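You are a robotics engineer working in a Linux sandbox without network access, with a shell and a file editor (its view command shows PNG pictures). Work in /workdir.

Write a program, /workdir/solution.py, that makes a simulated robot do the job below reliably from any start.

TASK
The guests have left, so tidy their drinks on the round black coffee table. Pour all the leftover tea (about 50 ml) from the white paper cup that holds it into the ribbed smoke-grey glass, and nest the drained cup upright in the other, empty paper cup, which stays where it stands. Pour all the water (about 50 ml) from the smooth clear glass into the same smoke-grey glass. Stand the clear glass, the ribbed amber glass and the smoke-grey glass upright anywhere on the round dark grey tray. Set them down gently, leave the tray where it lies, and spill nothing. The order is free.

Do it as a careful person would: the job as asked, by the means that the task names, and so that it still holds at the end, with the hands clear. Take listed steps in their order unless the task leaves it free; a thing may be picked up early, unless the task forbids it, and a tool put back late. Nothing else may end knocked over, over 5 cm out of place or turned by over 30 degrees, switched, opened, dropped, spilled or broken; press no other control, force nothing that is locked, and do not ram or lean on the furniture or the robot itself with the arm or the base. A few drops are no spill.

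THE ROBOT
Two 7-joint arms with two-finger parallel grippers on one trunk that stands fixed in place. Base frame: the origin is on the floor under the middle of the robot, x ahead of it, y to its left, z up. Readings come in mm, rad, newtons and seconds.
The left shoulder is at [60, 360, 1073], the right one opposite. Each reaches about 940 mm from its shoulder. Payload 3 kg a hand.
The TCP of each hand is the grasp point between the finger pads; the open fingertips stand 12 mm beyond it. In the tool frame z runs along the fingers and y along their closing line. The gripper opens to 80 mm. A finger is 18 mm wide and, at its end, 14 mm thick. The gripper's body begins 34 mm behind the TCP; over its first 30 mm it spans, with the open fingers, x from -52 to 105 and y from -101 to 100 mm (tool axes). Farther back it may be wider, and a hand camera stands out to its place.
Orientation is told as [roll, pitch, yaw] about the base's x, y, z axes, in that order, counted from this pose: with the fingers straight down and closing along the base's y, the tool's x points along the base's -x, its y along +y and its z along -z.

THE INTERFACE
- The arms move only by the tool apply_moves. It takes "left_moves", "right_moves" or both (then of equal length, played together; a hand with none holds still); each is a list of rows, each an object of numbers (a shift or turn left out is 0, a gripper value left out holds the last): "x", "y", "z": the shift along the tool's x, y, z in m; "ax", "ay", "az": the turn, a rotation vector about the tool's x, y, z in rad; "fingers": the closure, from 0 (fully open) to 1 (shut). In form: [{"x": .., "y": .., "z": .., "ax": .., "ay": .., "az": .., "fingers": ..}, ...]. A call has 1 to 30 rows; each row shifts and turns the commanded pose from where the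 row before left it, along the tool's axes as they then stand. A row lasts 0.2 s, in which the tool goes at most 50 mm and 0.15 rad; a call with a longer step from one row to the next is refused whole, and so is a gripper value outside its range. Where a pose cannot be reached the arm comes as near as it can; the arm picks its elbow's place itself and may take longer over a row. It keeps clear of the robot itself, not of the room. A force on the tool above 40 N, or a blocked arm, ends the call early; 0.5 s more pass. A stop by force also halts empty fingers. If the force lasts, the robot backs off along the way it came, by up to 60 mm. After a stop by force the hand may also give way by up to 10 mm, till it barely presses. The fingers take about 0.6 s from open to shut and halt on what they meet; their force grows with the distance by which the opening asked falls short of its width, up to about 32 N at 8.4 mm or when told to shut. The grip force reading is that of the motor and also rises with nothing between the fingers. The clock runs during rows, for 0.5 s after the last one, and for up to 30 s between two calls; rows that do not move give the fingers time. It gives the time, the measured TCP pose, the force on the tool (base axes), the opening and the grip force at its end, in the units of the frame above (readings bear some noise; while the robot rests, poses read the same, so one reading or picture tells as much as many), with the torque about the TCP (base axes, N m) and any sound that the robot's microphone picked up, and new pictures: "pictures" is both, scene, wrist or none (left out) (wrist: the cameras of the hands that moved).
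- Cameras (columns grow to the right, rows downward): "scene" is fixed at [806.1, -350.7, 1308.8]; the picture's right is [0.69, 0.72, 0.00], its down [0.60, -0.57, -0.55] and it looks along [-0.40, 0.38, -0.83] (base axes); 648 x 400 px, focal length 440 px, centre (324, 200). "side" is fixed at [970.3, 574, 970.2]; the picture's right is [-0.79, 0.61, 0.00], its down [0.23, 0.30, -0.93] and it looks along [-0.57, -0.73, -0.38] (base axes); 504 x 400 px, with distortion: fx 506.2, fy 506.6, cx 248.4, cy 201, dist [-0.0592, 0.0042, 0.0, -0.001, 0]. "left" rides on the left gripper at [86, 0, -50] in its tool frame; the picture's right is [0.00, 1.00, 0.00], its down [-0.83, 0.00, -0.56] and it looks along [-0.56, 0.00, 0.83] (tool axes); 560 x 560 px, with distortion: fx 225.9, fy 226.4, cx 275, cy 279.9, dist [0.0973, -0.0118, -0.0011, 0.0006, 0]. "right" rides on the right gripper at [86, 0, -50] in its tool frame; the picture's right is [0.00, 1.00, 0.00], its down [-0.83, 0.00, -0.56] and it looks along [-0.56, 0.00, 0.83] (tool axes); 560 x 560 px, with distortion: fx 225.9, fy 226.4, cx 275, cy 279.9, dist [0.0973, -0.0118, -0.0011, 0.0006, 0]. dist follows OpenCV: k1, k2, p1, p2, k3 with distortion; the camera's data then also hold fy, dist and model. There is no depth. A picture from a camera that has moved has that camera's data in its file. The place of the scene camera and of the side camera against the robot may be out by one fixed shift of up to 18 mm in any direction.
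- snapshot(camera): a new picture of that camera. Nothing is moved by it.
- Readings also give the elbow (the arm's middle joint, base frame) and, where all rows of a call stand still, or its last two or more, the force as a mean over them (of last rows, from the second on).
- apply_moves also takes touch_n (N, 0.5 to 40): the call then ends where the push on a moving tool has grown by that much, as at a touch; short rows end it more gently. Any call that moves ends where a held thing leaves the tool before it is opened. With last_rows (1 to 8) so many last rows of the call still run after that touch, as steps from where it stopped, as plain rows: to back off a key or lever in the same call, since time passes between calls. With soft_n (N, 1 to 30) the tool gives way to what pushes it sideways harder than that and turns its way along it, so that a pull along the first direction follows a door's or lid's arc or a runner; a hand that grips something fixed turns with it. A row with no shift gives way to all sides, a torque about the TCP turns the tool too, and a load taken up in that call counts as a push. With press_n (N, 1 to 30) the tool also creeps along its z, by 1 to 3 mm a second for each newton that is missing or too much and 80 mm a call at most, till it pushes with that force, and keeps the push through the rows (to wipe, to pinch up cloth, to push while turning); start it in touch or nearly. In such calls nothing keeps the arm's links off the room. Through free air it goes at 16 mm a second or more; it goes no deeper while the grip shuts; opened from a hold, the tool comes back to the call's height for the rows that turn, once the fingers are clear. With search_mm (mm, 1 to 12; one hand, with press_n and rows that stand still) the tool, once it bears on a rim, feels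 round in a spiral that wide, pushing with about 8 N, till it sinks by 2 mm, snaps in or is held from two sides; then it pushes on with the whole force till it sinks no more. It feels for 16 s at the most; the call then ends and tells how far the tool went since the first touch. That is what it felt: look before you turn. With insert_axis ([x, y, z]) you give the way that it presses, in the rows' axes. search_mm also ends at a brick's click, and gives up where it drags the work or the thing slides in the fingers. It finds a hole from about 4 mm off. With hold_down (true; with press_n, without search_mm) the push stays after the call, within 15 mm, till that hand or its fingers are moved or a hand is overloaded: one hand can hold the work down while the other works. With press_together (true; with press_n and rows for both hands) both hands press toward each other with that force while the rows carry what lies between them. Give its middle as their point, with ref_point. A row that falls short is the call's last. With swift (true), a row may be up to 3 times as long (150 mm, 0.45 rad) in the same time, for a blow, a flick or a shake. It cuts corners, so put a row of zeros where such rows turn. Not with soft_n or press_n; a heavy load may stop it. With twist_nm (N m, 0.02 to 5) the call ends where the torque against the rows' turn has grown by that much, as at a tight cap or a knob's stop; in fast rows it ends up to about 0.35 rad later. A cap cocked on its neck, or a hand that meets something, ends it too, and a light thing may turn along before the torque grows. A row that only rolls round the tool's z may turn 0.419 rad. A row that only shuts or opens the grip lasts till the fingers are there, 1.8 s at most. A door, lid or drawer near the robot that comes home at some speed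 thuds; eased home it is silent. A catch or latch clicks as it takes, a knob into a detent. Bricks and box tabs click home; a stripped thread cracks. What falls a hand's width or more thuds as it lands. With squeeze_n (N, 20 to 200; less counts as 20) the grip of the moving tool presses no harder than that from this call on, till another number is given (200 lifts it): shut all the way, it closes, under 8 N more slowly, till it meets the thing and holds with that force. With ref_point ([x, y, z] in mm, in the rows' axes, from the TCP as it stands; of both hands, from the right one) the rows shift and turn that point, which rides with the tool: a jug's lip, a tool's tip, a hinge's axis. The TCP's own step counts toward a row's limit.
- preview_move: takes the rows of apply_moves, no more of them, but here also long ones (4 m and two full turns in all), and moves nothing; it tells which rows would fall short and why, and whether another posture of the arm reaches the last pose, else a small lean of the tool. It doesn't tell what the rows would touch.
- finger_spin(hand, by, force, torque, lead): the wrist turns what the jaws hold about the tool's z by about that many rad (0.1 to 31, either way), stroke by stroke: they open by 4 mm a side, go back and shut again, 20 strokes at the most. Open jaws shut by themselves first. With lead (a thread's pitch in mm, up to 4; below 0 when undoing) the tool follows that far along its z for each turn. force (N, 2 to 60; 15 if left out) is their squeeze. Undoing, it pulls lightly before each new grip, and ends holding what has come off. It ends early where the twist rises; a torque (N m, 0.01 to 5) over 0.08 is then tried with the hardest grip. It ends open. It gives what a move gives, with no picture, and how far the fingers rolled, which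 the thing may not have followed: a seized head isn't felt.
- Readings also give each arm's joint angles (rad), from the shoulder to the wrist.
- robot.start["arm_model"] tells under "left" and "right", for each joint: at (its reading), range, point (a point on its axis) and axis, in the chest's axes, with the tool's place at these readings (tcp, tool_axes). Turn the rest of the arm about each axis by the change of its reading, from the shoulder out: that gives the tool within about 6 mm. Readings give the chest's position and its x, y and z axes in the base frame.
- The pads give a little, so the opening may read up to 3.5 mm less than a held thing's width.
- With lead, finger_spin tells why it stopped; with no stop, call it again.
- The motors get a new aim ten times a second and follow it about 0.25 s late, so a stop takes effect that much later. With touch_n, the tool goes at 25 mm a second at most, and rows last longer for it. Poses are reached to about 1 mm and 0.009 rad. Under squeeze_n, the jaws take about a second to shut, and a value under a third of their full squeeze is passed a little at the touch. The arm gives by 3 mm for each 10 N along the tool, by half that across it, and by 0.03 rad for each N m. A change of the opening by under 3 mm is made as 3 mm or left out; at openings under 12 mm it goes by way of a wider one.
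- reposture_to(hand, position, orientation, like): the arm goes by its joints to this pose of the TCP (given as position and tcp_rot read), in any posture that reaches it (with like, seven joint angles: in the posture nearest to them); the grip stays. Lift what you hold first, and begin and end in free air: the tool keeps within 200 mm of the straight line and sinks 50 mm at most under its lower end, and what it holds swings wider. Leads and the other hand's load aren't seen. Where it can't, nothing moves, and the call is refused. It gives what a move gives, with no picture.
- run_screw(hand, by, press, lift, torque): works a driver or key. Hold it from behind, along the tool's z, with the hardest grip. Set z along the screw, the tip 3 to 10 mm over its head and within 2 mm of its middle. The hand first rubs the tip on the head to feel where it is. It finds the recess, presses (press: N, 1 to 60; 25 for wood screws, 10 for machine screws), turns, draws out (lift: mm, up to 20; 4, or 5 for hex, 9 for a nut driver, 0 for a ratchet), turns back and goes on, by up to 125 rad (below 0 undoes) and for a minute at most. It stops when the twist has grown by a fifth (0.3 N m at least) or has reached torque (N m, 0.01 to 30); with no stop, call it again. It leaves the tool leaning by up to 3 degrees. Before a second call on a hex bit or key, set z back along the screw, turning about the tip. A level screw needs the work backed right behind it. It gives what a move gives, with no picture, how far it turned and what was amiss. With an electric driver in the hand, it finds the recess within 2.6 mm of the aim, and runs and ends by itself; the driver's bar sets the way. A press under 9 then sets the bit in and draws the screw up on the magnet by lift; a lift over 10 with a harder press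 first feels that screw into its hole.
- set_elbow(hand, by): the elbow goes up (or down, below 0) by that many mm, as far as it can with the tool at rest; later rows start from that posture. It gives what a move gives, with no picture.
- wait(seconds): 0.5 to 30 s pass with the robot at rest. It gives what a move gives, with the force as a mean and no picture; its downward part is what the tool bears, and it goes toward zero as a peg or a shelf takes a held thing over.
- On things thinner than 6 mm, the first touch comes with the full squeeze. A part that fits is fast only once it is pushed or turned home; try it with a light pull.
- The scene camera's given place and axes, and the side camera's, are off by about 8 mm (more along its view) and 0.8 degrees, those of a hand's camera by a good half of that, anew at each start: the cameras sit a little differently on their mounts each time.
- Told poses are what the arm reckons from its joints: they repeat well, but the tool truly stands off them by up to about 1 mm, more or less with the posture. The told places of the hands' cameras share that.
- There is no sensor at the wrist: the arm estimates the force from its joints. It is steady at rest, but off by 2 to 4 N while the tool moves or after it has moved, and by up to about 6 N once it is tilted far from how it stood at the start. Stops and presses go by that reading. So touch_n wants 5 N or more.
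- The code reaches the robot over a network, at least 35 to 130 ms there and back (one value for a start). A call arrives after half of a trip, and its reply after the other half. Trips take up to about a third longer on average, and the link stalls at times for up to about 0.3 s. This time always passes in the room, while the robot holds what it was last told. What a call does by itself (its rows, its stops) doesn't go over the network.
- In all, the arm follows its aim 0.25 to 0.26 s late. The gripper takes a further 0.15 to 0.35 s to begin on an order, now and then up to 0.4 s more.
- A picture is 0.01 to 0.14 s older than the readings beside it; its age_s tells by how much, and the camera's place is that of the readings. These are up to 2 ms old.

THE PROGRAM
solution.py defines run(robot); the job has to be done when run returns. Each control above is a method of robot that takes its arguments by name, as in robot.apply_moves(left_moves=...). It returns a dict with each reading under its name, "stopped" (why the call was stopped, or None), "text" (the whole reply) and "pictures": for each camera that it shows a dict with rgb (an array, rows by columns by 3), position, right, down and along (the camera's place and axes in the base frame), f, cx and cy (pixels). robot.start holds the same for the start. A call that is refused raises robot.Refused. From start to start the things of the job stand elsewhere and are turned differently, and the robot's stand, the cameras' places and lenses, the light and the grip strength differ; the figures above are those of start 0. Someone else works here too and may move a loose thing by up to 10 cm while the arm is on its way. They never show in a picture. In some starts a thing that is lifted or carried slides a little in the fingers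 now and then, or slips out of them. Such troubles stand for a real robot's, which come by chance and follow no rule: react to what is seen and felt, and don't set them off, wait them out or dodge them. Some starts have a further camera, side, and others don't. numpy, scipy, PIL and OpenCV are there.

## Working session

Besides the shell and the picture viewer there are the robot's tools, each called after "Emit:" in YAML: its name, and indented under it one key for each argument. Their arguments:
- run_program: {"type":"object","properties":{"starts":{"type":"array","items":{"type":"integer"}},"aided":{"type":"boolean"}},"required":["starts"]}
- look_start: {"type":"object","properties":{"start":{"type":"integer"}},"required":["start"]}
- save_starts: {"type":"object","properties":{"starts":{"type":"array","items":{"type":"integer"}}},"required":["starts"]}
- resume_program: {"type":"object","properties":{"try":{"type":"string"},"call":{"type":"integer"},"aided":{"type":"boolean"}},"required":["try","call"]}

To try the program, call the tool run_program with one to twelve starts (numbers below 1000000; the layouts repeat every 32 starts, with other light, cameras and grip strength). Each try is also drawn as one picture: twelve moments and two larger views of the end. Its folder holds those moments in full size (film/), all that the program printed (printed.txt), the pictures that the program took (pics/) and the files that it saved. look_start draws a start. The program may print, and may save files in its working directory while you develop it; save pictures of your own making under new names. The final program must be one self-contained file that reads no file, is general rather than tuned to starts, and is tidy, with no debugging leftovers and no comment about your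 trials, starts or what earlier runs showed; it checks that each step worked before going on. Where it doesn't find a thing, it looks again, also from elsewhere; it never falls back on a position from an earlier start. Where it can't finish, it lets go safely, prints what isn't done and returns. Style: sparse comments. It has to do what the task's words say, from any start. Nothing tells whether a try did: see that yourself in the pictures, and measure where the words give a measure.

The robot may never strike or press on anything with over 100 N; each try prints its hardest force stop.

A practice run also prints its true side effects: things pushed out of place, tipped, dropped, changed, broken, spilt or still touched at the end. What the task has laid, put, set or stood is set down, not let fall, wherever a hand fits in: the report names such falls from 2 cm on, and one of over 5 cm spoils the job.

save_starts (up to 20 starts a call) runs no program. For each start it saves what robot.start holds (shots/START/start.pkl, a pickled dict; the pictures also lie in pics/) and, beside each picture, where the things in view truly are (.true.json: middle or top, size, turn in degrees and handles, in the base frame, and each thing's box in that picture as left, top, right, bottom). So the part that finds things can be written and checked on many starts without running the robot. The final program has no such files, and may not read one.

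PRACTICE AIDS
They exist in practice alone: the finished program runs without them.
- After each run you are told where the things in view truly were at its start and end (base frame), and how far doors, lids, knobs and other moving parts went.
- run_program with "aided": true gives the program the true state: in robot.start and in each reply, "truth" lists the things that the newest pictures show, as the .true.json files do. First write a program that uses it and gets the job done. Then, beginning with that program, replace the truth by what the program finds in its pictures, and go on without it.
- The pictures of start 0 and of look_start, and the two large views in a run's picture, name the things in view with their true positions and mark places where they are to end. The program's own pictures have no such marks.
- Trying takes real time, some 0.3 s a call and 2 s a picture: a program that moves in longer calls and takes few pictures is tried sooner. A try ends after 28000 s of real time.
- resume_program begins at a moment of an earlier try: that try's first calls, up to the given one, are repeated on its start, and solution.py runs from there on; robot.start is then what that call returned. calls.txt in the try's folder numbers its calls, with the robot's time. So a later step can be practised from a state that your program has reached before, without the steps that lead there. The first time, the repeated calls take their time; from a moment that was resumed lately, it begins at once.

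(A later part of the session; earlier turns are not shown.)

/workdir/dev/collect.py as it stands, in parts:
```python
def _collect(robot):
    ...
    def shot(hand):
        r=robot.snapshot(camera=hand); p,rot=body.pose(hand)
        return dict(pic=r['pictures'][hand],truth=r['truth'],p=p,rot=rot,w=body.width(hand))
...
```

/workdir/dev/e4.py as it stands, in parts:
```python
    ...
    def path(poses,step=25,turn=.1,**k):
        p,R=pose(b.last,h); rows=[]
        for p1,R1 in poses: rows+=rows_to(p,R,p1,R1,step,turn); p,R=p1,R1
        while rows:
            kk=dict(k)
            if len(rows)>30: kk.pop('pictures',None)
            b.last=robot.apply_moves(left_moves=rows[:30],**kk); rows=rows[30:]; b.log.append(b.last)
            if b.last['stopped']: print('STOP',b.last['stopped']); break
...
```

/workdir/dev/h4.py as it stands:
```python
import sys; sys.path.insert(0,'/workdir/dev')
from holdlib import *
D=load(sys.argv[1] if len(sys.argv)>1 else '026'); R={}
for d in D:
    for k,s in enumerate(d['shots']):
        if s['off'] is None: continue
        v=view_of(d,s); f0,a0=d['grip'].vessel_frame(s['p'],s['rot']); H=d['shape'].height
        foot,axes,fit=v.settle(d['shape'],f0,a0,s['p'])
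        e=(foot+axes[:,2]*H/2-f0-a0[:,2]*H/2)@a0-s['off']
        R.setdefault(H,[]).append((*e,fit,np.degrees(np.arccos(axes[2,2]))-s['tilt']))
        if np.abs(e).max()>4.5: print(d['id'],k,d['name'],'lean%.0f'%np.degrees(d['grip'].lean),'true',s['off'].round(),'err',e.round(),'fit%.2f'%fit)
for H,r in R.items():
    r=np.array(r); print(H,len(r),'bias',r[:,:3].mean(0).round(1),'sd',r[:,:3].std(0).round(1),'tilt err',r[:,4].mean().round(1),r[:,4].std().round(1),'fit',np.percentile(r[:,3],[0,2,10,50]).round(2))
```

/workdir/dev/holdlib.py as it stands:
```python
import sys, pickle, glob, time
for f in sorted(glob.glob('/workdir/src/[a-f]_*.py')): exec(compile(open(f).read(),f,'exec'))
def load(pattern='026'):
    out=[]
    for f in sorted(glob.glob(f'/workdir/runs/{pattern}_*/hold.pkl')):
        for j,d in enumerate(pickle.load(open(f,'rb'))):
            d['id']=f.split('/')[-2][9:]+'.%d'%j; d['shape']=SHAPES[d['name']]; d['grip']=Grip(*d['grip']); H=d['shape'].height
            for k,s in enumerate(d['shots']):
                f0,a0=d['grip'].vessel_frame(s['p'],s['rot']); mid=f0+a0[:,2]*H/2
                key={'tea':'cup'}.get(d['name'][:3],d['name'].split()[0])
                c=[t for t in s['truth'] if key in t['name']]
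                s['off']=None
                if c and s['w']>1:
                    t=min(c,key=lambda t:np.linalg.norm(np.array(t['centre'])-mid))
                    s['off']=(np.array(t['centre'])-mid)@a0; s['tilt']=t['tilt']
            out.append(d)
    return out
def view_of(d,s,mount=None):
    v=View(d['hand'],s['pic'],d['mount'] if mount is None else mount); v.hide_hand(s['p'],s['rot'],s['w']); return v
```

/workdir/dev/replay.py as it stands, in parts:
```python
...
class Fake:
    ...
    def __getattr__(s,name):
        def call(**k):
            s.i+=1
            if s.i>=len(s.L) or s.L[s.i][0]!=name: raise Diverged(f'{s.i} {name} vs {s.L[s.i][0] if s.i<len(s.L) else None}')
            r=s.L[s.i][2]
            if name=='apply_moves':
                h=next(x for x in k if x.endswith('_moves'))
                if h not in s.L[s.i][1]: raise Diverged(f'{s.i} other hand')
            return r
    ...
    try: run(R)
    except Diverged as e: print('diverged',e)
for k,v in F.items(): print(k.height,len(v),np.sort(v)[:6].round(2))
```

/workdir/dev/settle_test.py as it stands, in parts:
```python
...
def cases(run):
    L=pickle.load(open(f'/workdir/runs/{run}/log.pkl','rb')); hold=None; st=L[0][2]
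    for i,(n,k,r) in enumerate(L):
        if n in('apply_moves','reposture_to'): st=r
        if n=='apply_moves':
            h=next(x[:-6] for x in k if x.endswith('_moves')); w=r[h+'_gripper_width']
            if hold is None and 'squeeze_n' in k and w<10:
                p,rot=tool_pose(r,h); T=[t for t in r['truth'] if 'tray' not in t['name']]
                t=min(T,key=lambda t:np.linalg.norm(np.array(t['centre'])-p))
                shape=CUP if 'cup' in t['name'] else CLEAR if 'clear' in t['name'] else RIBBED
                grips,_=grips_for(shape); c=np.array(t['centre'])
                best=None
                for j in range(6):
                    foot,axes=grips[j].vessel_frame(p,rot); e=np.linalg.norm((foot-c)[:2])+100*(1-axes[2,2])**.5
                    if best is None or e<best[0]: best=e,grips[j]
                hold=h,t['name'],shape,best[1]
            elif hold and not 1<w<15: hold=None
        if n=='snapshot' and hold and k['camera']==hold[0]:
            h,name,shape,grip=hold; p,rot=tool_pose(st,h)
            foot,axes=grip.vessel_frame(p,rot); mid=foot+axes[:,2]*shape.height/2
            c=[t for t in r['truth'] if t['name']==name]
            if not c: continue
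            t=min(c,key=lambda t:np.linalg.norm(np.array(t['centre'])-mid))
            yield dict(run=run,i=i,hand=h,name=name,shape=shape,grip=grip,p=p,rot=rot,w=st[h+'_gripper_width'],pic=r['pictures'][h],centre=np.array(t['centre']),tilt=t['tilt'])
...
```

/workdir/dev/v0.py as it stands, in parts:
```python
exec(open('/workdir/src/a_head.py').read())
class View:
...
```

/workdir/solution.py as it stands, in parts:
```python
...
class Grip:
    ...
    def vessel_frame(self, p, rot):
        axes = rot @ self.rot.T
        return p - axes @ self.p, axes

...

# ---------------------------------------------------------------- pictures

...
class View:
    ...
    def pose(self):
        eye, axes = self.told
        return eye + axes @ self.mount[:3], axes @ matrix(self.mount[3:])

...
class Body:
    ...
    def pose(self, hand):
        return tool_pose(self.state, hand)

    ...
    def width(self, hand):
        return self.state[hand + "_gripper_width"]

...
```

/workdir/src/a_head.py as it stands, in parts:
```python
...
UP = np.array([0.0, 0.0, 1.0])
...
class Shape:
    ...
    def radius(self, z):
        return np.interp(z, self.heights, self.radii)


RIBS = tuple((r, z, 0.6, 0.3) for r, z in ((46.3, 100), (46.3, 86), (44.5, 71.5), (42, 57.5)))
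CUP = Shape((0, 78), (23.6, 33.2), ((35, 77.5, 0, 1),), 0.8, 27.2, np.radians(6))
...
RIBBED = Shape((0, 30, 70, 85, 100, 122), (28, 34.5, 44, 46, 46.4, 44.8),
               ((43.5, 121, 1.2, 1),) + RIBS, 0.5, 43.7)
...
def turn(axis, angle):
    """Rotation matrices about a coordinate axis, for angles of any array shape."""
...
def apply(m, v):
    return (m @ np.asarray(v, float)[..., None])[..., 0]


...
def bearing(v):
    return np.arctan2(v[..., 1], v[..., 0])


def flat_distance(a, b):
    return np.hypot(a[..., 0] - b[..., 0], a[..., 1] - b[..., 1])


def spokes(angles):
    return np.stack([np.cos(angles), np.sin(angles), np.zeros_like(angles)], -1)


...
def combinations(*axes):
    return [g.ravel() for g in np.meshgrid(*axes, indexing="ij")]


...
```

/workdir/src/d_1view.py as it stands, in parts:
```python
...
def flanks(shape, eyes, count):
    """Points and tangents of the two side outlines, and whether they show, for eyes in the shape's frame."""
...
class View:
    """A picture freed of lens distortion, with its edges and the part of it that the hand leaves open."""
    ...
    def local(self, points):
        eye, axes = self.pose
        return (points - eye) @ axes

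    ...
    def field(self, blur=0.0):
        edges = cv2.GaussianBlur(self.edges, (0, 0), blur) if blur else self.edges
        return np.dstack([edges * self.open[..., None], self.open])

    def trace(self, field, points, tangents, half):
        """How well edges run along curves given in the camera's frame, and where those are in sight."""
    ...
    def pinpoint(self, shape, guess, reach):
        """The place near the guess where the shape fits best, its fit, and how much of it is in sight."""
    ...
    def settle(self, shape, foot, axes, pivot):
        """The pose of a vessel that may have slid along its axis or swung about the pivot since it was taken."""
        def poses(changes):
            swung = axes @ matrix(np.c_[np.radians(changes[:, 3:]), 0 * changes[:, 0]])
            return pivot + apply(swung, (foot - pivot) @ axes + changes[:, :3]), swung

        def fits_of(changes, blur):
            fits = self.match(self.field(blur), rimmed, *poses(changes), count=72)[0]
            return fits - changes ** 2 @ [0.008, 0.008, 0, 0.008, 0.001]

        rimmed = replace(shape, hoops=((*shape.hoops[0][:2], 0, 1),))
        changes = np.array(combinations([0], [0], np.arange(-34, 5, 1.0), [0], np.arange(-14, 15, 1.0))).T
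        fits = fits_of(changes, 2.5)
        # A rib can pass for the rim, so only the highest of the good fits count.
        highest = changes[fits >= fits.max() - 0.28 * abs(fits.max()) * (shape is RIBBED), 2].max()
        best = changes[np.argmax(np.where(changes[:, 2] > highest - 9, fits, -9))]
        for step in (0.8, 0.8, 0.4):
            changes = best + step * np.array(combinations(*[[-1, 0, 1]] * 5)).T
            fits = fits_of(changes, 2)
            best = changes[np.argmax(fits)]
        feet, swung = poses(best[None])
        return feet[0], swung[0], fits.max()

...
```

View /workdir/dev/m.png

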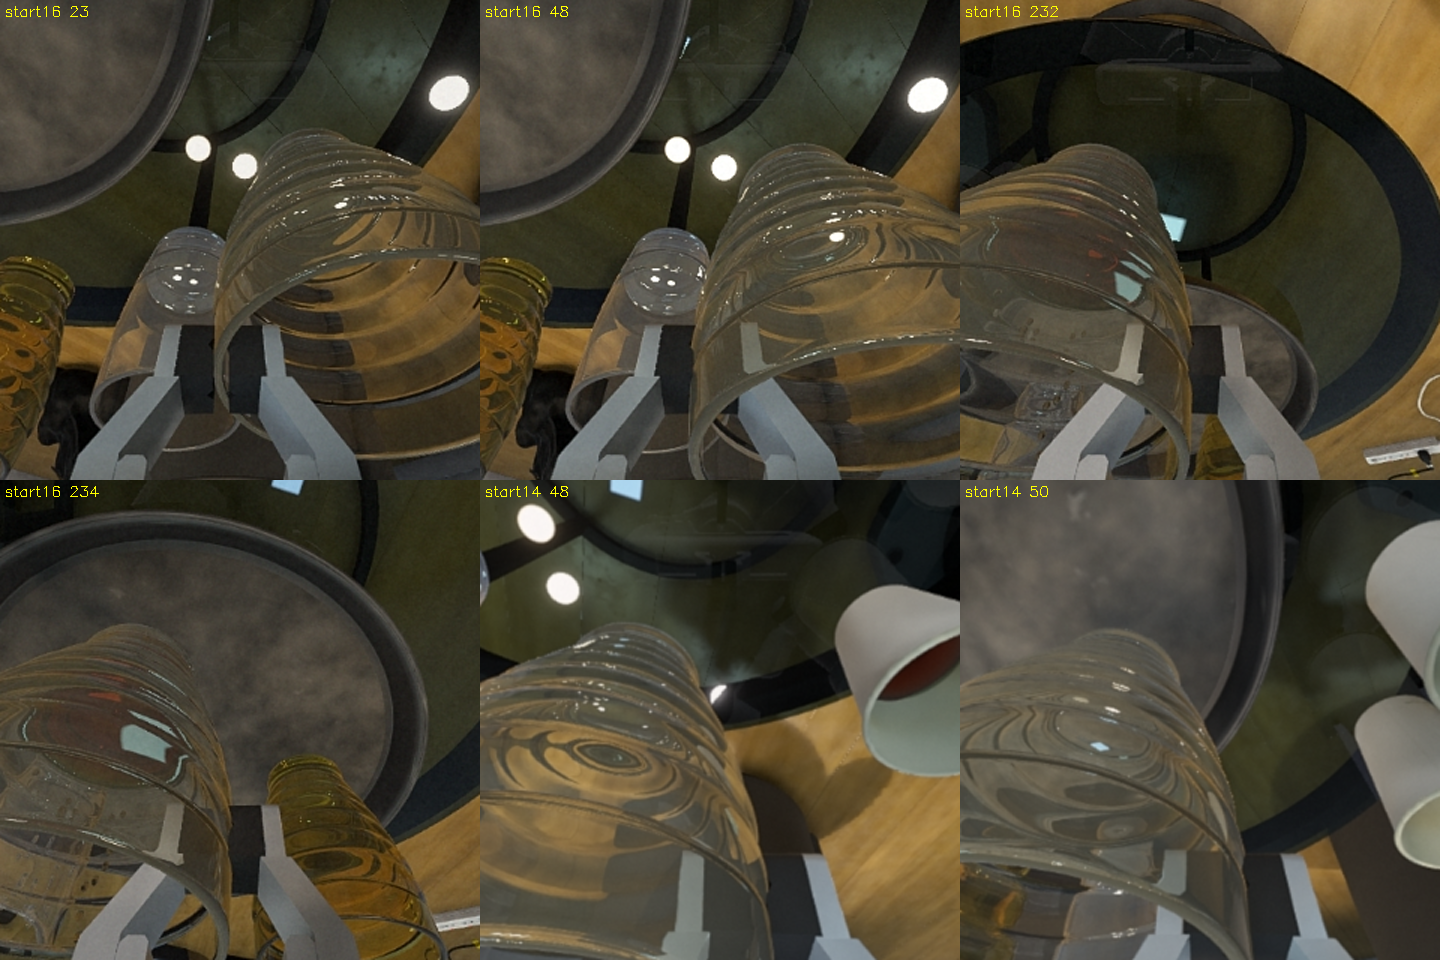

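```bash
cd /workdir && cat > dev/harvest.py <<'EOF'
# replay logs with the code they were made with and keep every look at a held thing
import sys,pickle,glob,numpy as np,io,contextlib,os
class Diverged(BaseException): pass
class Fake:
    class Refused(Exception): pass
    def __init__(s,L): s.L=L; s.start=L[0][2]; s.i=0
    def __getattr__(s,name):
        def call(**k):
            s.i+=1
            if s.i>=len(s.L) or s.L[s.i][0]!=name: raise Diverged(f'{s.i} {name}')
            return s.L[s.i][2]
        return call
for run in sys.argv[1:]:
    import types; m=types.ModuleType('sol'); sys.modules['sol']=m; G=m.__dict__
    exec(compile(open(f'/workdir/runs/{run}/solution.py').read(),'sol','exec'),G)
    R=Fake(pickle.load(open(f'/workdir/runs/{run}/log.pkl','rb'))); out=[]; old=G['Job'].look
    def look(s,hand,wanted=None):
        if s.held:
            r=R.L[R.i+1][2]; p,rot=s.body.pose(hand); h=s.held; H=G['SHAPES'][h.name].height
            f0,a0=h.taken.vessel_frame(p,rot); mid=f0+a0[:,2]*H/2
            truth=r.get('truth') or [dict(name='cup '+h.name,centre=mid,tilt=np.degrees(np.arccos(a0[2,2])))]
            out.append(dict(name=h.name,hand=hand,grip=(h.taken.p,h.taken.rot),d=0,mount=s.eyes.mounts[G['HANDS'].index(hand)].copy(),
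                shots=[dict(pic=r['pictures'][hand],truth=truth,p=p,rot=rot,w=s.body.width(hand))]))
        return old(s,hand,wanted)
    G['Job'].look=look
    try:
        with contextlib.redirect_stdout(io.StringIO()): G['_run'](R)
    except Diverged as e: print('diverged',e,end=' ')
    pickle.dump(out,open(f'/workdir/runs/{run}/hold.pkl','wb')); print(run,len(out),flush=True)
EOF
R=$(ls runs | grep -E '^02[234589]_' ); (python3 dev/harvest.py $(echo "$R" | awk 'NR%2') > /tmp/a.txt 2>&1 & OMP_NUM_THREADS=1 timeout 570 python3 dev/harvest.py $(echo "$R" | awk 'NR%2==0') > /tmp/b.txt 2>&1; wait); cat /tmp/a.txt /tmp/b.txt | tr '\n' ';'
```

```text
Still running in the background as job /tmp/bash_jobs.1000/7a370a801788 (pid 6111).
```

```bash
cd /workdir && cat /tmp/bash_jobs.1000/7a370a801788/stdout; echo; ls runs/*/hold.pkl | wc -l; sed -i "s#def load(pattern='026')#def load(pattern='02?')#" dev/holdlib.py; time python3 dev/h4.py '02[23458]'
```

```text
022_start100 14;022_start102 15;023_start128 14;023_start130 15;023_start135 14;023_start137 14;023_start139 15;023_start141 14;024_start0 23;024_start13 28;025_start10 25;025_start27 26;028_start12 18;028_start16 18;028_start18 17;022_start101 14;022_start121 15;023_start129 15;/workdir/dev/harvest.py:21: RuntimeWarning: invalid value encountered in arccos;  truth=r.get('truth') or [dict(name='cup '+h.name,centre=mid,tilt=np.degrees(np.arccos(a0[2,2])))];023_start131 14;023_start136 15;023_start138 15;023_start140 14;023_start142 14;024_start10 25;024_start22 28;025_start15 29;
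36
100.0 0 smoked glass lean0 true [0. 0. 0.] err [  8.   1. -12.] fit0.41
100.1 0 smoked glass lean0 true [0. 0. 0.] err [ 7.  0. -5.] fit0.43
100.12 0 amber glass lean0 true [0. 0. 0.] err [ 8.  1. -4.] fit0.39
101.10 0 clear glass lean14 true [0. 0. 0.] err [ 5. -0. -1.] fit0.60
101.11 0 clear glass lean14 true [0. 0. 0.] err [ 5.  0. -0.] fit0.63
121.1 0 smoked glass lean0 true [0. 0. 0.] err [ 7. -1. -0.] fit0.34
129.0 0 smoked glass lean0 true [0. 0. 0.] err [  5.  -2. -14.] fit0.64
129.13 0 amber glass lean0 true [0. 0. 0.] err [  2.  -0. -14.] fit0.51
129.14 0 amber glass lean0 true [0. 0. 0.] err [ 1. -0.  5.] fit0.38
130.4 0 tea cup lean0 true [0. 0. 0.] err [ 0. -1. -5.] fit0.80
130.12 0 amber glass lean0 true [0. 0. 0.] err [ 7. -1. -5.] fit0.50
130.14 0 amber glass lean0 true [0. 0. 0.] err [ 8. -1. -5.] fit0.51
131.12 0 amber glass lean0 true [0. 0. 0.] err [ 8. -0. -3.] fit0.44
136.1 0 smoked glass lean0 true [0. 0. 0.] err [ 8. -0. -2.] fit0.32
137.1 0 smoked glass lean0 true [0. 0. 0.] err [  5.   2. -15.] fit0.62
139.0 0 smoked glass lean0 true [0. 0. 0.] err [ 1. -2.  5.] fit0.40
139.1 0 smoked glass lean0 true [0. 0. 0.] err [ 7. -2. -4.] fit0.35
140.1 0 smoked glass lean0 true [0. 0. 0.] err [  4.  -1. -16.] fit0.57
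141.10 0 clear glass lean14 true [0. 0. 0.] err [ 5. -1.  1.] fit0.50
141.11 0 clear glass lean14 true [0. 0. 0.] err [ 5. -1.  1.] fit0.64
142.1 0 smoked glass lean0 true [0. 0. 0.] err [  2.   0. -14.] fit0.42
0.1 0 smoked glass lean0 true [-1.  0.  1.] err [  5.  -1. -15.] fit0.60
22.2 0 smoked glass lean0 true [ 0. -1.  1.] err [ 8.  0. -6.] fit0.33
10.0 0 smoked glass lean0 true [ 0. -0.  2.] err [ 7. -1. -5.] fit0.49
10.22 0 amber glass lean0 true [-0.  0.  1.] err [  3.   1. -18.] fit0.63
16.1 0 smoked glass lean0 true [1. 1. 2.] err [  3.  -2. -16.] fit0.49
16.17 0 smoked glass lean0 true [ 0. -1.  2.] err [  6.  -0. -11.] fit0.46
122 126 bias [ 1.7  0.  -0.7] sd [2.2 1.  4.5] tilt err nan nan fit [0.32 0.34 0.41 0.49]
78 149 bias [-0.1  0.  -0.6] sd [0.8 0.9 1.1] tilt err 0.2 1.4 fit [0.56 0.62 0.67 0.77]
118 193 bias [ 1.2 -0.1  0.7] sd [1.3 1.  0.9] tilt err -0.2 1.3 fit [0.49 0.5  0.57 0.66]
real	1m29.395s
user	1m15.085s
sys	0m18.196s
```

```bash
cd /workdir && cat > dev/h6.py <<'EOF'
import sys; sys.path.insert(0,'/workdir/dev')
from holdlib import *
D=load(); Z=np.arange(40,135,.25); rows=[]
for d in D:
    if d['shape'] is not RIBBED: continue
    for s in d['shots']:
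        if s['off'] is None or abs(s['off'][2])>2.5: continue
        v=view_of(d,s); foot,axes=d['grip'].vessel_frame(s['p'],s['rot']); eye=(v.pose[0]-foot)@axes
        into=axes.T@v.pose[1]; F=v.field(); row=[]
        for a in (np.linspace(-.8,.8,31),np.pi+np.linspace(-1.2,1.2,31)):
            ring=spokes(bearing(eye)+a)
            pts=ring[None]*RIBBED.radius(Z)[:,None,None]+Z[:,None,None]*UP
            al,seen=v.trace(F,v.local(foot)+pts@into,np.broadcast_to(np.cross(UP,ring)@into,pts.shape),0)
            r=np.clip(al.mean(1)/np.maximum(seen.mean(1),.3)/2,0,1)[:,None]*np.array([255.]*3); r[seen.mean(1)<.2]=(0,0,90); row.append(r)
        rows.append((round(d['grip'].lean,2),np.vstack(row)))
rows.sort(key=lambda r:r[0]); im=np.repeat(np.repeat(np.array([r for _,r in rows]),4,0),2,1).astype(np.uint8)
im=np.vstack([np.zeros((16,)+im.shape[1:],np.uint8),im])
for k in (0,1):
    for z in range(40,135,10): cv2.putText(im,'|%d'%z,(int((z-40)*8+k*len(Z)*2),12),0,.4,(255,255,0),1)
cv2.imwrite('dev/m.png',im[...,::-1]); print(len(rows),[sum(l==x for l,_ in rows) for x in (0,.24,.47)])
EOF
python3 dev/h6.py
```

```text
204 [np.int64(147), np.int64(27), np.int64(30)]
```

View /workdir/dev/m.png

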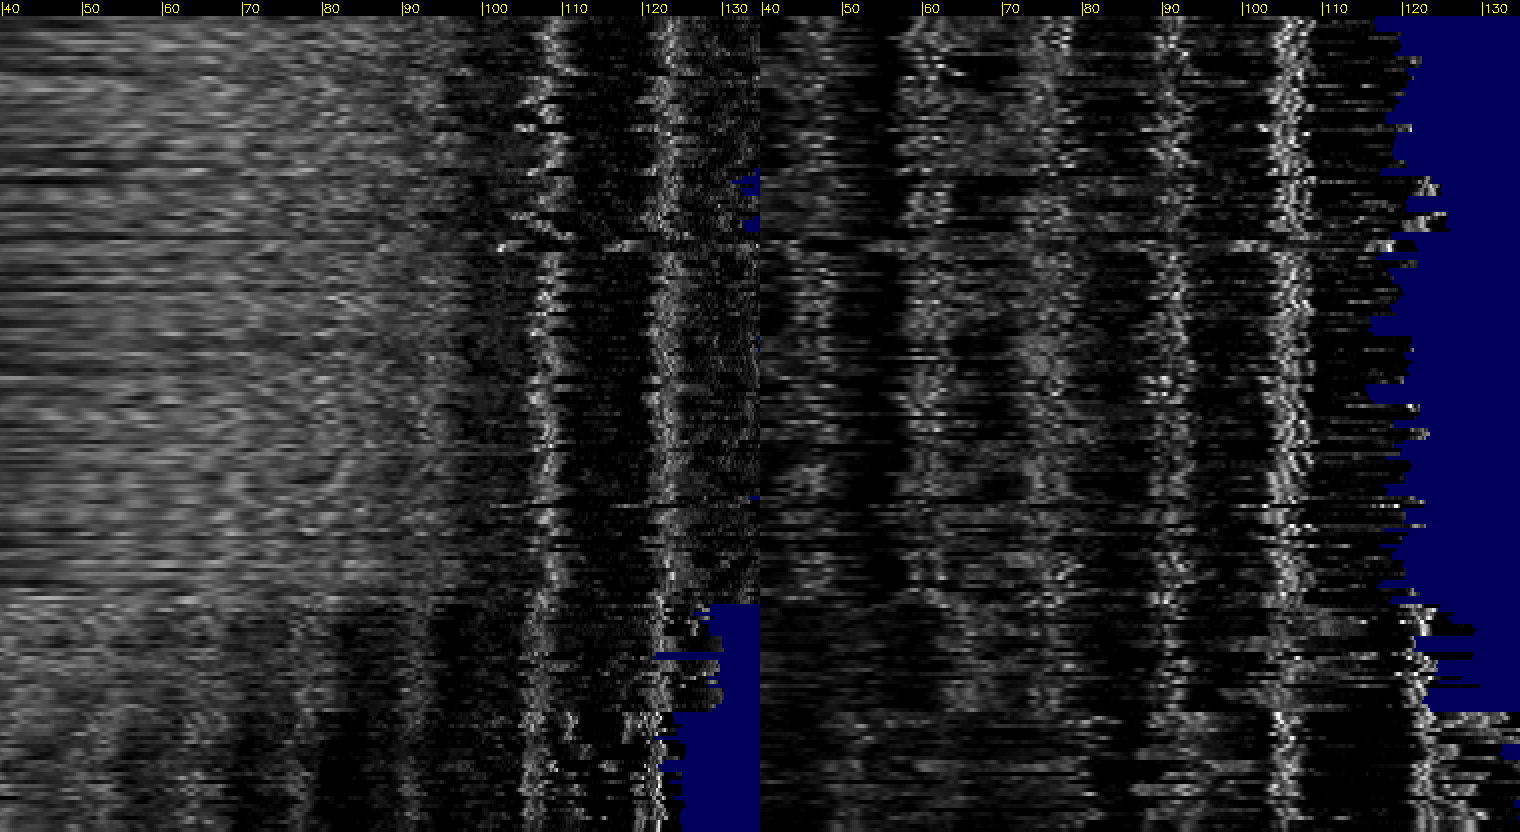

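```bash
cd /workdir && cat > dev/h7.py <<'EOF'
import sys; sys.path.insert(0,'/workdir/dev')
from holdlib import *
D=load(); SL=np.arange(-4,35,1.0); SW=np.arange(-8,9,1.0); T=[]
for d in D:
    if d['shape'] is not RIBBED: continue
    for k,s in enumerate(d['shots']):
        if s['off'] is None: continue
        v=view_of(d,s); p,rot=s['p'],s['rot']; shape=d['shape']; foot,axes=d['grip'].vessel_frame(p,rot)
        sl,sw=combinations(SL,SW); swung=axes@turn(1,np.radians(sw)); feet=p+apply(swung,(foot-p)@axes-sl[:,None]*UP)
        into=np.swapaxes(swung,-1,-2)@v.pose[1]; L=v.local(feet)[:,None]; F=v.field(2.5); A=[]
        b=bearing((v.pose[0]-foot)@axes); ring=spokes(b+np.radians(np.arange(0,360,5.)))
        for r,z in [(43.5,121),(46,106),(46.2,91),(44.8,76)]:
            a,seen=v.trace(F,L+(ring*r+z*UP)@into,np.cross(UP,ring)@into,0); A.append((a.mean(1),seen.mean(1)))
        for span in (.8,1.2):
            ring=spokes(b+np.linspace(-span,span,31))
            a,seen=v.trace(F,L+(ring*43.5+121*UP)@into,np.cross(UP,ring)@into,0); A.append((a.mean(1),seen.mean(1)))
        pts,tan,shown=flanks(shape,-apply(into,L[:,0]),12); a,seen=v.trace(F,L+pts@into,tan@into,0); A.append(((a*shown).mean(1),(seen*shown).mean(1)))
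        T.append((np.array(A),s['off'],d['grip'].lean,d['id']))
pickle.dump(T,open('/tmp/T7.pkl','wb'))
EOF
python3 dev/h7.py; cat > dev/h8.py <<'EOF'
import pickle,numpy as np
T=pickle.load(open('/tmp/T7.pkl','rb')); SL=np.arange(-4,35,1.0); SW=np.arange(-8,9,1.0); print(len(T),sum(t[1][2]<-8 for t in T))
for w in ([1,0,0,0,0,0,.5],[1,.3,.3,.3,0,0,.5],[1,.15,.15,.15,0,0,.5],[0,0,0,0,1,0,0],[0,0,0,0,0,1,0],[0,0,0,0,0,1,.5]):
  for pen in (.001,.02,9):
    w=np.array(w); r=[]
    for A,off,lean,_ in T:
        f=(w@A[:,0]/np.maximum(w@A[:,1],.6*w.sum())).reshape(len(SL),-1)-pen*SW**2
        m=f.max(1); d=SL+off[2]; r.append((m[np.abs(d)<4].max()/m.max(),m[d<-7].max(initial=.0)/m.max(),m[np.abs(d)<4].max(),m[d<-7].max(initial=.0)))
    r=np.array(r); print(w,pen,'true/best',np.sort(r[:,0])[[0,1,3,8]].round(2),'above/best',np.sort(r[:,1])[[-1,-2,-4]].round(2),'abs',np.sort(r[:,2])[[0,1,3]].round(2),np.sort(r[:,3])[[-1,-2,-4]].round(2))
EOF
python3 dev/h8.py
```

```text
289 64
[1.  0.  0.  0.  0.  0.  0.5] 0.001 true/best [0.64 0.65 0.65 0.69] above/best [0.91 0.83 0.76] abs [0.21 0.23 0.26] [0.48 0.44 0.43]
[1.  0.  0.  0.  0.  0.  0.5] 0.02 true/best [0.55 0.61 0.61 0.66] above/best [0.93 0.83 0.81] abs [0.18 0.21 0.22] [0.38 0.38 0.37]
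[1.  0.  0.  0.  0.  0.  0.5] 9 true/best [0.48 0.54 0.57 0.63] above/best [1.   1.   0.84] abs [0.16 0.2  0.21] [0.38 0.38 0.37]
[1.  0.3 0.3 0.3 0.  0.  0.5] 0.001 true/best [0.8  0.81 0.84 0.86] above/best [0.94 0.82 0.78] abs [0.24 0.24 0.27] [0.5  0.49 0.42]
[1.  0.3 0.3 0.3 0.  0.  0.5] 0.02 true/best [0.72 0.8  0.81 0.86] above/best [0.95 0.88 0.82] abs [0.19 0.22 0.23] [0.46 0.45 0.4 ]
[1.  0.3 0.3 0.3 0.  0.  0.5] 9 true/best [0.72 0.8  0.81 0.86] above/best [1.   0.88 0.85] abs [0.18 0.2  0.22] [0.46 0.44 0.4 ]
[1.   0.15 0.15 0.15 0.   0.   0.5 ] 0.001 true/best [0.7  0.73 0.75 0.79] above/best [0.9  0.79 0.75] abs [0.22 0.25 0.26] [0.47 0.46 0.41]
[1.   0.15 0.15 0.15 0.   0.   0.5 ] 0.02 true/best [0.62 0.69 0.71 0.78] above/best [0.94 0.85 0.77] abs [0.2  0.21 0.25] [0.41 0.4  0.37]
[1.   0.15 0.15 0.15 0.   0.   0.5 ] 9 true/best [0.61 0.69 0.71 0.77] above/best [1.   0.96 0.84] abs [0.19 0.19 0.23] [0.41 0.39 0.37]
[0 0 0 0 1 0 0] 0.001 true/best [0.49 0.5  0.54 0.56] above/best [0.91 0.88 0.87] abs [0.28 0.31 0.33] [0.76 0.71 0.7 ]
[0 0 0 0 1 0 0] 0.02 true/best [0.46 0.49 0.5  0.53] above/best [0.86 0.79 0.71] abs [0.26 0.29 0.31] [0.52 0.5  0.45]
[0 0 0 0 1 0 0] 9 true/best [0.37 0.46 0.47 0.52] above/best [0.88 0.74 0.68] abs [0.25 0.26 0.28] [0.51 0.5  0.43]
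[0 0 0 0 0 1 0] 0.001 true/best [0.35 0.4  0.44 0.46] above/best [0.95 0.87 0.84] abs [0.18 0.21 0.22] [0.65 0.59 0.58]
[0 0 0 0 0 1 0] 0.02 true/best [0.32 0.39 0.4  0.46] above/best [0.67 0.66 0.59] abs [0.16 0.2  0.21] [0.34 0.33 0.3 ]
[0 0 0 0 0 1 0] 9 true/best [0.32 0.38 0.4  0.43] above/best [0.67 0.59 0.5 ] abs [0.16 0.18 0.2 ] [0.34 0.33 0.29]
[0.  0.  0.  0.  0.  1.  0.5] 0.001 true/best [0.59 0.65 0.71 0.76] above/best [0.97 0.94 0.9 ] abs [0.28 0.32 0.33] [0.62 0.59 0.58]
[0.  0.  0.  0.  0.  1.  0.5] 0.02 true/best [0.64 0.72 0.78 0.89] above/best [0.89 0.81 0.79] abs [0.23 0.26 0.27] [0.46 0.45 0.44]
[0.  0.  0.  0.  0.  1.  0.5] 9 true/best [0.52 0.63 0.75 0.81] above/best [0.89 0.85 0.79] abs [0.18 0.23 0.24] [0.46 0.45 0.43]
```

```bash
cd /workdir && cat > dev/h9.py <<'EOF'
import sys; sys.path.insert(0,'/workdir/dev')
from holdlib import *
D=load('026'); SL=np.arange(-4,35,1.0); SW=np.arange(-8,9,1.0); T=[]
def marks(v,shape,foot,axes,depth,keep):
    z,angle=combinations(np.arange(shape.height-depth,shape.height+4,0.4),bearing((v.pose[0]-foot)@axes)+np.linspace(-1.1,1.1,25))
    points,tangents=spokes(angle)*shape.radius(z)[:,None]+z[:,None]*UP,spokes(angle+np.pi/2)
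    into=axes.T@v.pose[1]
    along=v.trace(v.field(),(v.local(foot)+points@into)[None],(tangents@into)[None],0)[0][0].reshape(-1,25)
    i=(np.argsort(-along,axis=0)[:keep]*25+np.arange(25)).ravel()
    i=i[along.ravel()[i]>.5]
    return points[i],tangents[i]
for d in D:
    if d['shape'] is not RIBBED: continue
    s0=d['shots'][0]; shape=d['shape']; v0=view_of(d,s0)
    M=[marks(v0,shape,*d['grip'].vessel_frame(s0['p'],s0['rot']),*a) for a in ((7,4),(22,8),(38,12))]
    for s in d['shots'][1:]:
        if s['off'] is None: continue
        v=view_of(d,s); p,rot=s['p'],s['rot']; foot,axes=d['grip'].vessel_frame(p,rot)
        sl,sw=combinations(SL,SW); swung=axes@turn(1,np.radians(sw)); feet=p+apply(swung,(foot-p)@axes-sl[:,None]*UP)
        into=np.swapaxes(swung,-1,-2)@v.pose[1]; L=v.local(feet)[:,None]; A=[]
        for blur in (1,2):
          F=v.field(blur)
          for pts,tan in M:
            a,seen=v.trace(F,L+pts@into,tan@into,0); A.append(a.mean(1)/np.maximum(seen.mean(1),.6))
        T.append((np.array(A),s['off']-s0['off'],d['grip'].lean,d['id']))
print(len(T),sum(t[1][2]<-8 for t in T))
for j in range(6):
  for pen in (.001,.02):
    r=[]
    for A,off,lean,_ in T:
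        m=(A[j].reshape(len(SL),-1)-pen*SW**2).max(1); d=SL+off[2]
        r.append((m[np.abs(d)<4].max()/m.max(),m[d<-7].max(initial=.0)/m.max(),m[np.abs(SL)<3].max(),-off[2]))
    r=np.array(r); print(j,pen,'true/best',np.sort(r[:,0])[[0,1,3,8]].round(2),'above/best',np.sort(r[:,1])[[-1,-2,-4]].round(2),'at zero: unslid',np.sort(r[r[:,3]<2,2])[[0,1,3]].round(2),'slid',np.sort(r[r[:,3]>8,2])[[-1,-2,-4]].round(2))
EOF
python3 dev/h9.py
```

```text
107 59
0 0.001 true/best [0.41 0.65 0.7  0.77] above/best [1. 1. 1.] at zero: unslid [0.48 0.52 0.56] slid [0.67 0.64 0.61]
0 0.02 true/best [0.36 0.59 0.66 0.75] above/best [1. 1. 1.] at zero: unslid [0.47 0.5  0.53] slid [0.58 0.57 0.53]
1 0.001 true/best [0.66 0.67 0.69 0.82] above/best [1. 1. 1.] at zero: unslid [0.47 0.48 0.56] slid [0.54 0.48 0.47]
1 0.02 true/best [0.72 0.78 0.81 0.88] above/best [1.   1.   0.96] at zero: unslid [0.45 0.48 0.52] slid [0.54 0.47 0.45]
2 0.001 true/best [0.8  0.8  0.85 0.89] above/best [1.   1.   0.98] at zero: unslid [0.44 0.44 0.46] slid [0.51 0.5  0.46]
2 0.02 true/best [0.78 0.91 0.94 0.99] above/best [1.   1.   0.93] at zero: unslid [0.38 0.42 0.44] slid [0.51 0.49 0.44]
3 0.001 true/best [0.43 0.66 0.74 0.78] above/best [1. 1. 1.] at zero: unslid [0.44 0.47 0.5 ] slid [0.63 0.6  0.55]
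3 0.02 true/best [0.4  0.66 0.74 0.77] above/best [1. 1. 1.] at zero: unslid [0.43 0.45 0.48] slid [0.52 0.52 0.48]
4 0.001 true/best [0.66 0.67 0.71 0.84] above/best [1. 1. 1.] at zero: unslid [0.4  0.43 0.47] slid [0.49 0.45 0.45]
4 0.02 true/best [0.66 0.76 0.79 0.92] above/best [1. 1. 1.] at zero: unslid [0.4  0.41 0.46] slid [0.49 0.45 0.44]
5 0.001 true/best [0.79 0.82 0.85 0.9 ] above/best [1. 1. 1.] at zero: unslid [0.35 0.37 0.4 ] slid [0.47 0.46 0.45]
5 0.02 true/best [0.82 0.93 0.94 0.97] above/best [1.   1.   0.93] at zero: unslid [0.34 0.35 0.4 ] slid [0.47 0.46 0.45]
```

```bash
cd /workdir && python3 - <<'EOF'
import pickle,numpy as np
T=pickle.load(open('/tmp/T7.pkl','rb')); SL=np.arange(-4,35,1.0); SW=np.arange(-8,9,1.0)
for w in ([1,0,0,0,0,0,.5],[1,.3,.3,.3,0,0,.5]):
  for share in (1,.85,.72):
    w=np.array(w); r=[]
    for A,off,lean,_ in T:
        f=(w@A[:,0]/np.maximum(w@A[:,1],.6*w.sum())).reshape(len(SL),-1)-.001*SW**2
        m=f.max(1); i0=np.argmax(m>=share*m.max()); m[i0+9:]=-9; r.append((-off[2],SL[np.argmax(m)]))
    r=np.array(r); un=r[r[:,0]<3,1]
    print(w,share,'unslid',len(un),'est>8',(un>8).sum(),'top',np.sort(un)[-6:],'| slid>17',sorted((round(a),int(b)) for a,b in r if a>17 and abs(a-b)>2.5),(r[:,0]>17).sum())
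EOF
```

```text
[1.  0.  0.  0.  0.  0.  0.5] 1 unslid 205 est>8 107 top [20. 29. 30. 30. 31. 33.] | slid>17 [] 24
[1.  0.  0.  0.  0.  0.  0.5] 0.85 unslid 205 est>8 56 top [15. 15. 16. 16. 16. 16.] | slid>17 [] 24
[1.  0.  0.  0.  0.  0.  0.5] 0.72 unslid 205 est>8 12 top [14. 14. 14. 14. 14. 16.] | slid>17 [] 24
[1.  0.3 0.3 0.3 0.  0.  0.5] 1 unslid 205 est>8 52 top [16. 16. 16. 16. 16. 17.] | slid>17 [(22, 26)] 24
[1.  0.3 0.3 0.3 0.  0.  0.5] 0.85 unslid 205 est>8 3 top [ 7.  8.  8.  9. 13. 14.] | slid>17 [(22, 26)] 24
[1.  0.3 0.3 0.3 0.  0.  0.5] 0.72 unslid 205 est>8 0 top [4. 4. 4. 4. 4. 5.] | slid>17 [(20, 4), (22, 7), (22, 7), (22, 26)] 24
```

```bash
cd /workdir && cat > dev/h10.py <<'EOF'
import sys; sys.path.insert(0,'/workdir/dev')
from holdlib import *
rim=RIBBED.hoops[:1]
V={'old':RIBBED,'new .6':replace(RIBBED,hoops=rim+tuple((r,z,.6,.3) for r,z in((46,106),(46.2,91),(44.8,76),(42,61)))),
   'new 0':replace(RIBBED,hoops=rim+tuple((r,z,0,.3) for r,z in((46,106),(46.2,91),(44.8,76),(42,61)))),
   'in .6':replace(RIBBED,hoops=rim+tuple((r,z,.6,.3) for r,z in((44.5,106),(44.7,91),(43.3,76),(40.5,61))))}
R={k:[] for k in V}
for f in sorted(glob.glob('/workdir/runs/02[458]_*/log.pkl')):
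    L=pickle.load(open(f,'rb')); H=pickle.load(open(f.replace('log','hold'),'rb')) if glob.glob(f.replace('log','hold')) else None
    if not H: continue
    hand,mount=H[0]['hand'],H[0]['mount']
    for n,k,r in L[1:22]:
        if n=='snapshot' and k['camera']==hand:
            v=View(hand,r['pictures'][hand],mount); v.open[440:]=0
            for t in r['truth']:
                if 'smoked' in t['name'] or 'amber' in t['name']:
                    foot=np.array(t['centre'])-61*UP
                    for name,sh in V.items():
                        p,fit,sight=v.pinpoint(sh,foot,12)
                        if sight>.5: R[name].append((fit,flat_distance(p,foot)))
for k,r in R.items():
    r=np.array(r); print(k,len(r),np.percentile(r[:,0],[2,10,50]).round(2),np.percentile(r[:,1],[50,90,98]).round(1))
EOF
python3 dev/h10.py
```

```text
old 146 [0.43 0.62 0.88] [1.4 2.7 5.1]
new .6 146 [0.44 0.63 0.85] [1.3 2.6 3.3]
new 0 146 [0.47 0.69 0.91] [1.3 2.6 3.1]
in .6 146 [0.44 0.63 0.82] [1.4 2.5 2.9]
```

```bash
cd /workdir && python3 - <<'EOF'
p='src/a_head.py'; s=open(p).read()
old="RIBS = tuple((r, z, 0.6, 0.3) for r, z in ((46.3, 100), (46.3, 86), (44.5, 71.5), (42, 57.5)))"
assert old in s
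s=s.replace(old,"RIBS = tuple((r, z, 0, 0.3) for r, z in ((46, 106), (46.2, 91), (44.8, 76), (42, 61)))"); open(p,'w').write(s)
p='src/d_1view.py'; s=open(p).read()
old="        rimmed = replace(shape, hoops=((*shape.hoops[0][:2], 0, 1),))\n"
assert old in s
s=s.replace(old,"        lined = replace(shape, hoops=tuple((radius, z, 0, weight) for radius, z, _, weight in shape.hoops))\n").replace("self.field(blur), rimmed,","self.field(blur), lined,")
s=s.replace("fits.max() - 0.28 * abs(fits.max()) * (shape is RIBBED), 2]","fits.max() - 0.16 * abs(fits.max()), 2]")
open(p,'w').write(s)
EOF
time python3 dev/h4.py '02?' 2>&1 | grep -v Warn
```

```text
100.0 0 smoked glass lean0 true [0. 0. 0.] err [ 7.  0. -6.] fit0.41
100.1 0 smoked glass lean0 true [0. 0. 0.] err [ 6.  1. -4.] fit0.40
100.12 0 amber glass lean0 true [0. 0. 0.] err [ 7.  1. -5.] fit0.43
100.13 0 amber glass lean0 true [0. 0. 0.] err [ 7.  1. -5.] fit0.44
101.10 0 clear glass lean14 true [0. 0. 0.] err [ 5. -0. -1.] fit0.60
101.11 0 clear glass lean14 true [0. 0. 0.] err [ 5.  0. -0.] fit0.63
102.1 0 smoked glass lean0 true [0. 0. 0.] err [ 8. -1. -2.] fit0.37
130.4 0 tea cup lean0 true [0. 0. 0.] err [ 0. -1. -5.] fit0.80
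130.13 0 amber glass lean0 true [0. 0. 0.] err [ 6. -1. -4.] fit0.48
130.14 0 amber glass lean0 true [0. 0. 0.] err [ 7. -1. -5.] fit0.52
131.12 0 amber glass lean0 true [0. 0. 0.] err [ 7. -0. -4.] fit0.47
131.13 0 amber glass lean0 true [0. 0. 0.] err [ 6. -1. -5.] fit0.45
137.12 0 amber glass lean0 true [0. 0. 0.] err [ 7.  0. -7.] fit0.47
137.13 0 amber glass lean0 true [0. 0. 0.] err [ 5.  0. -3.] fit0.43
140.1 0 smoked glass lean0 true [0. 0. 0.] err [ 7.  0. -6.] fit0.41
141.0 0 smoked glass lean0 true [0. 0. 0.] err [ 7.  1. -5.] fit0.42
141.10 0 clear glass lean14 true [0. 0. 0.] err [ 5. -1.  1.] fit0.50
141.11 0 clear glass lean14 true [0. 0. 0.] err [ 5. -1.  1.] fit0.64
142.1 0 smoked glass lean0 true [0. 0. 0.] err [ 5. -0. -3.] fit0.33
10.0 0 smoked glass lean0 true [1. 1. 1.] err [ 3. -1. -5.] fit0.48
22.1 0 smoked glass lean0 true [0. 0. 1.] err [ 6. -1. -6.] fit0.38
22.2 0 smoked glass lean0 true [ 0. -1.  1.] err [ 7. -0. -6.] fit0.38
10.0 0 smoked glass lean0 true [ 0. -0.  2.] err [ 7. -0. -6.] fit0.48
0.9 1 amber glass lean0 true [ -0.  -0. -22.] err [-1.  1. 16.] fit0.51
11.1 1 smoked glass lean14 true [  2.  -2. -13.] err [-0. -0.  7.] fit0.34
8.11 2 amber glass lean27 true [  2.  -0. -14.] err [-3. -1. 16.] fit0.29
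12.2 0 smoked glass lean0 true [ 1. -1.  1.] err [ 4.  2. -5.] fit0.39
16.17 0 smoked glass lean0 true [ 0. -1.  2.] err [ 7. -0. -7.] fit0.37
122 289 bias [1.  0.  0.1] sd [1.7 0.8 2.3] tilt err nan nan fit [0.29 0.33 0.38 0.49]
78 239 bias [-0.3 -0.  -0.4] sd [0.9 0.9 1. ] tilt err 0.2 1.2 fit [0.46 0.55 0.64 0.77]
118 276 bias [ 0.9 -0.1  0.8] sd [1.3 1.  1. ] tilt err -0.1 1.3 fit [0.46 0.5  0.57 0.67]
real	2m2.823s
user	1m59.132s
sys	0m10.518s
```

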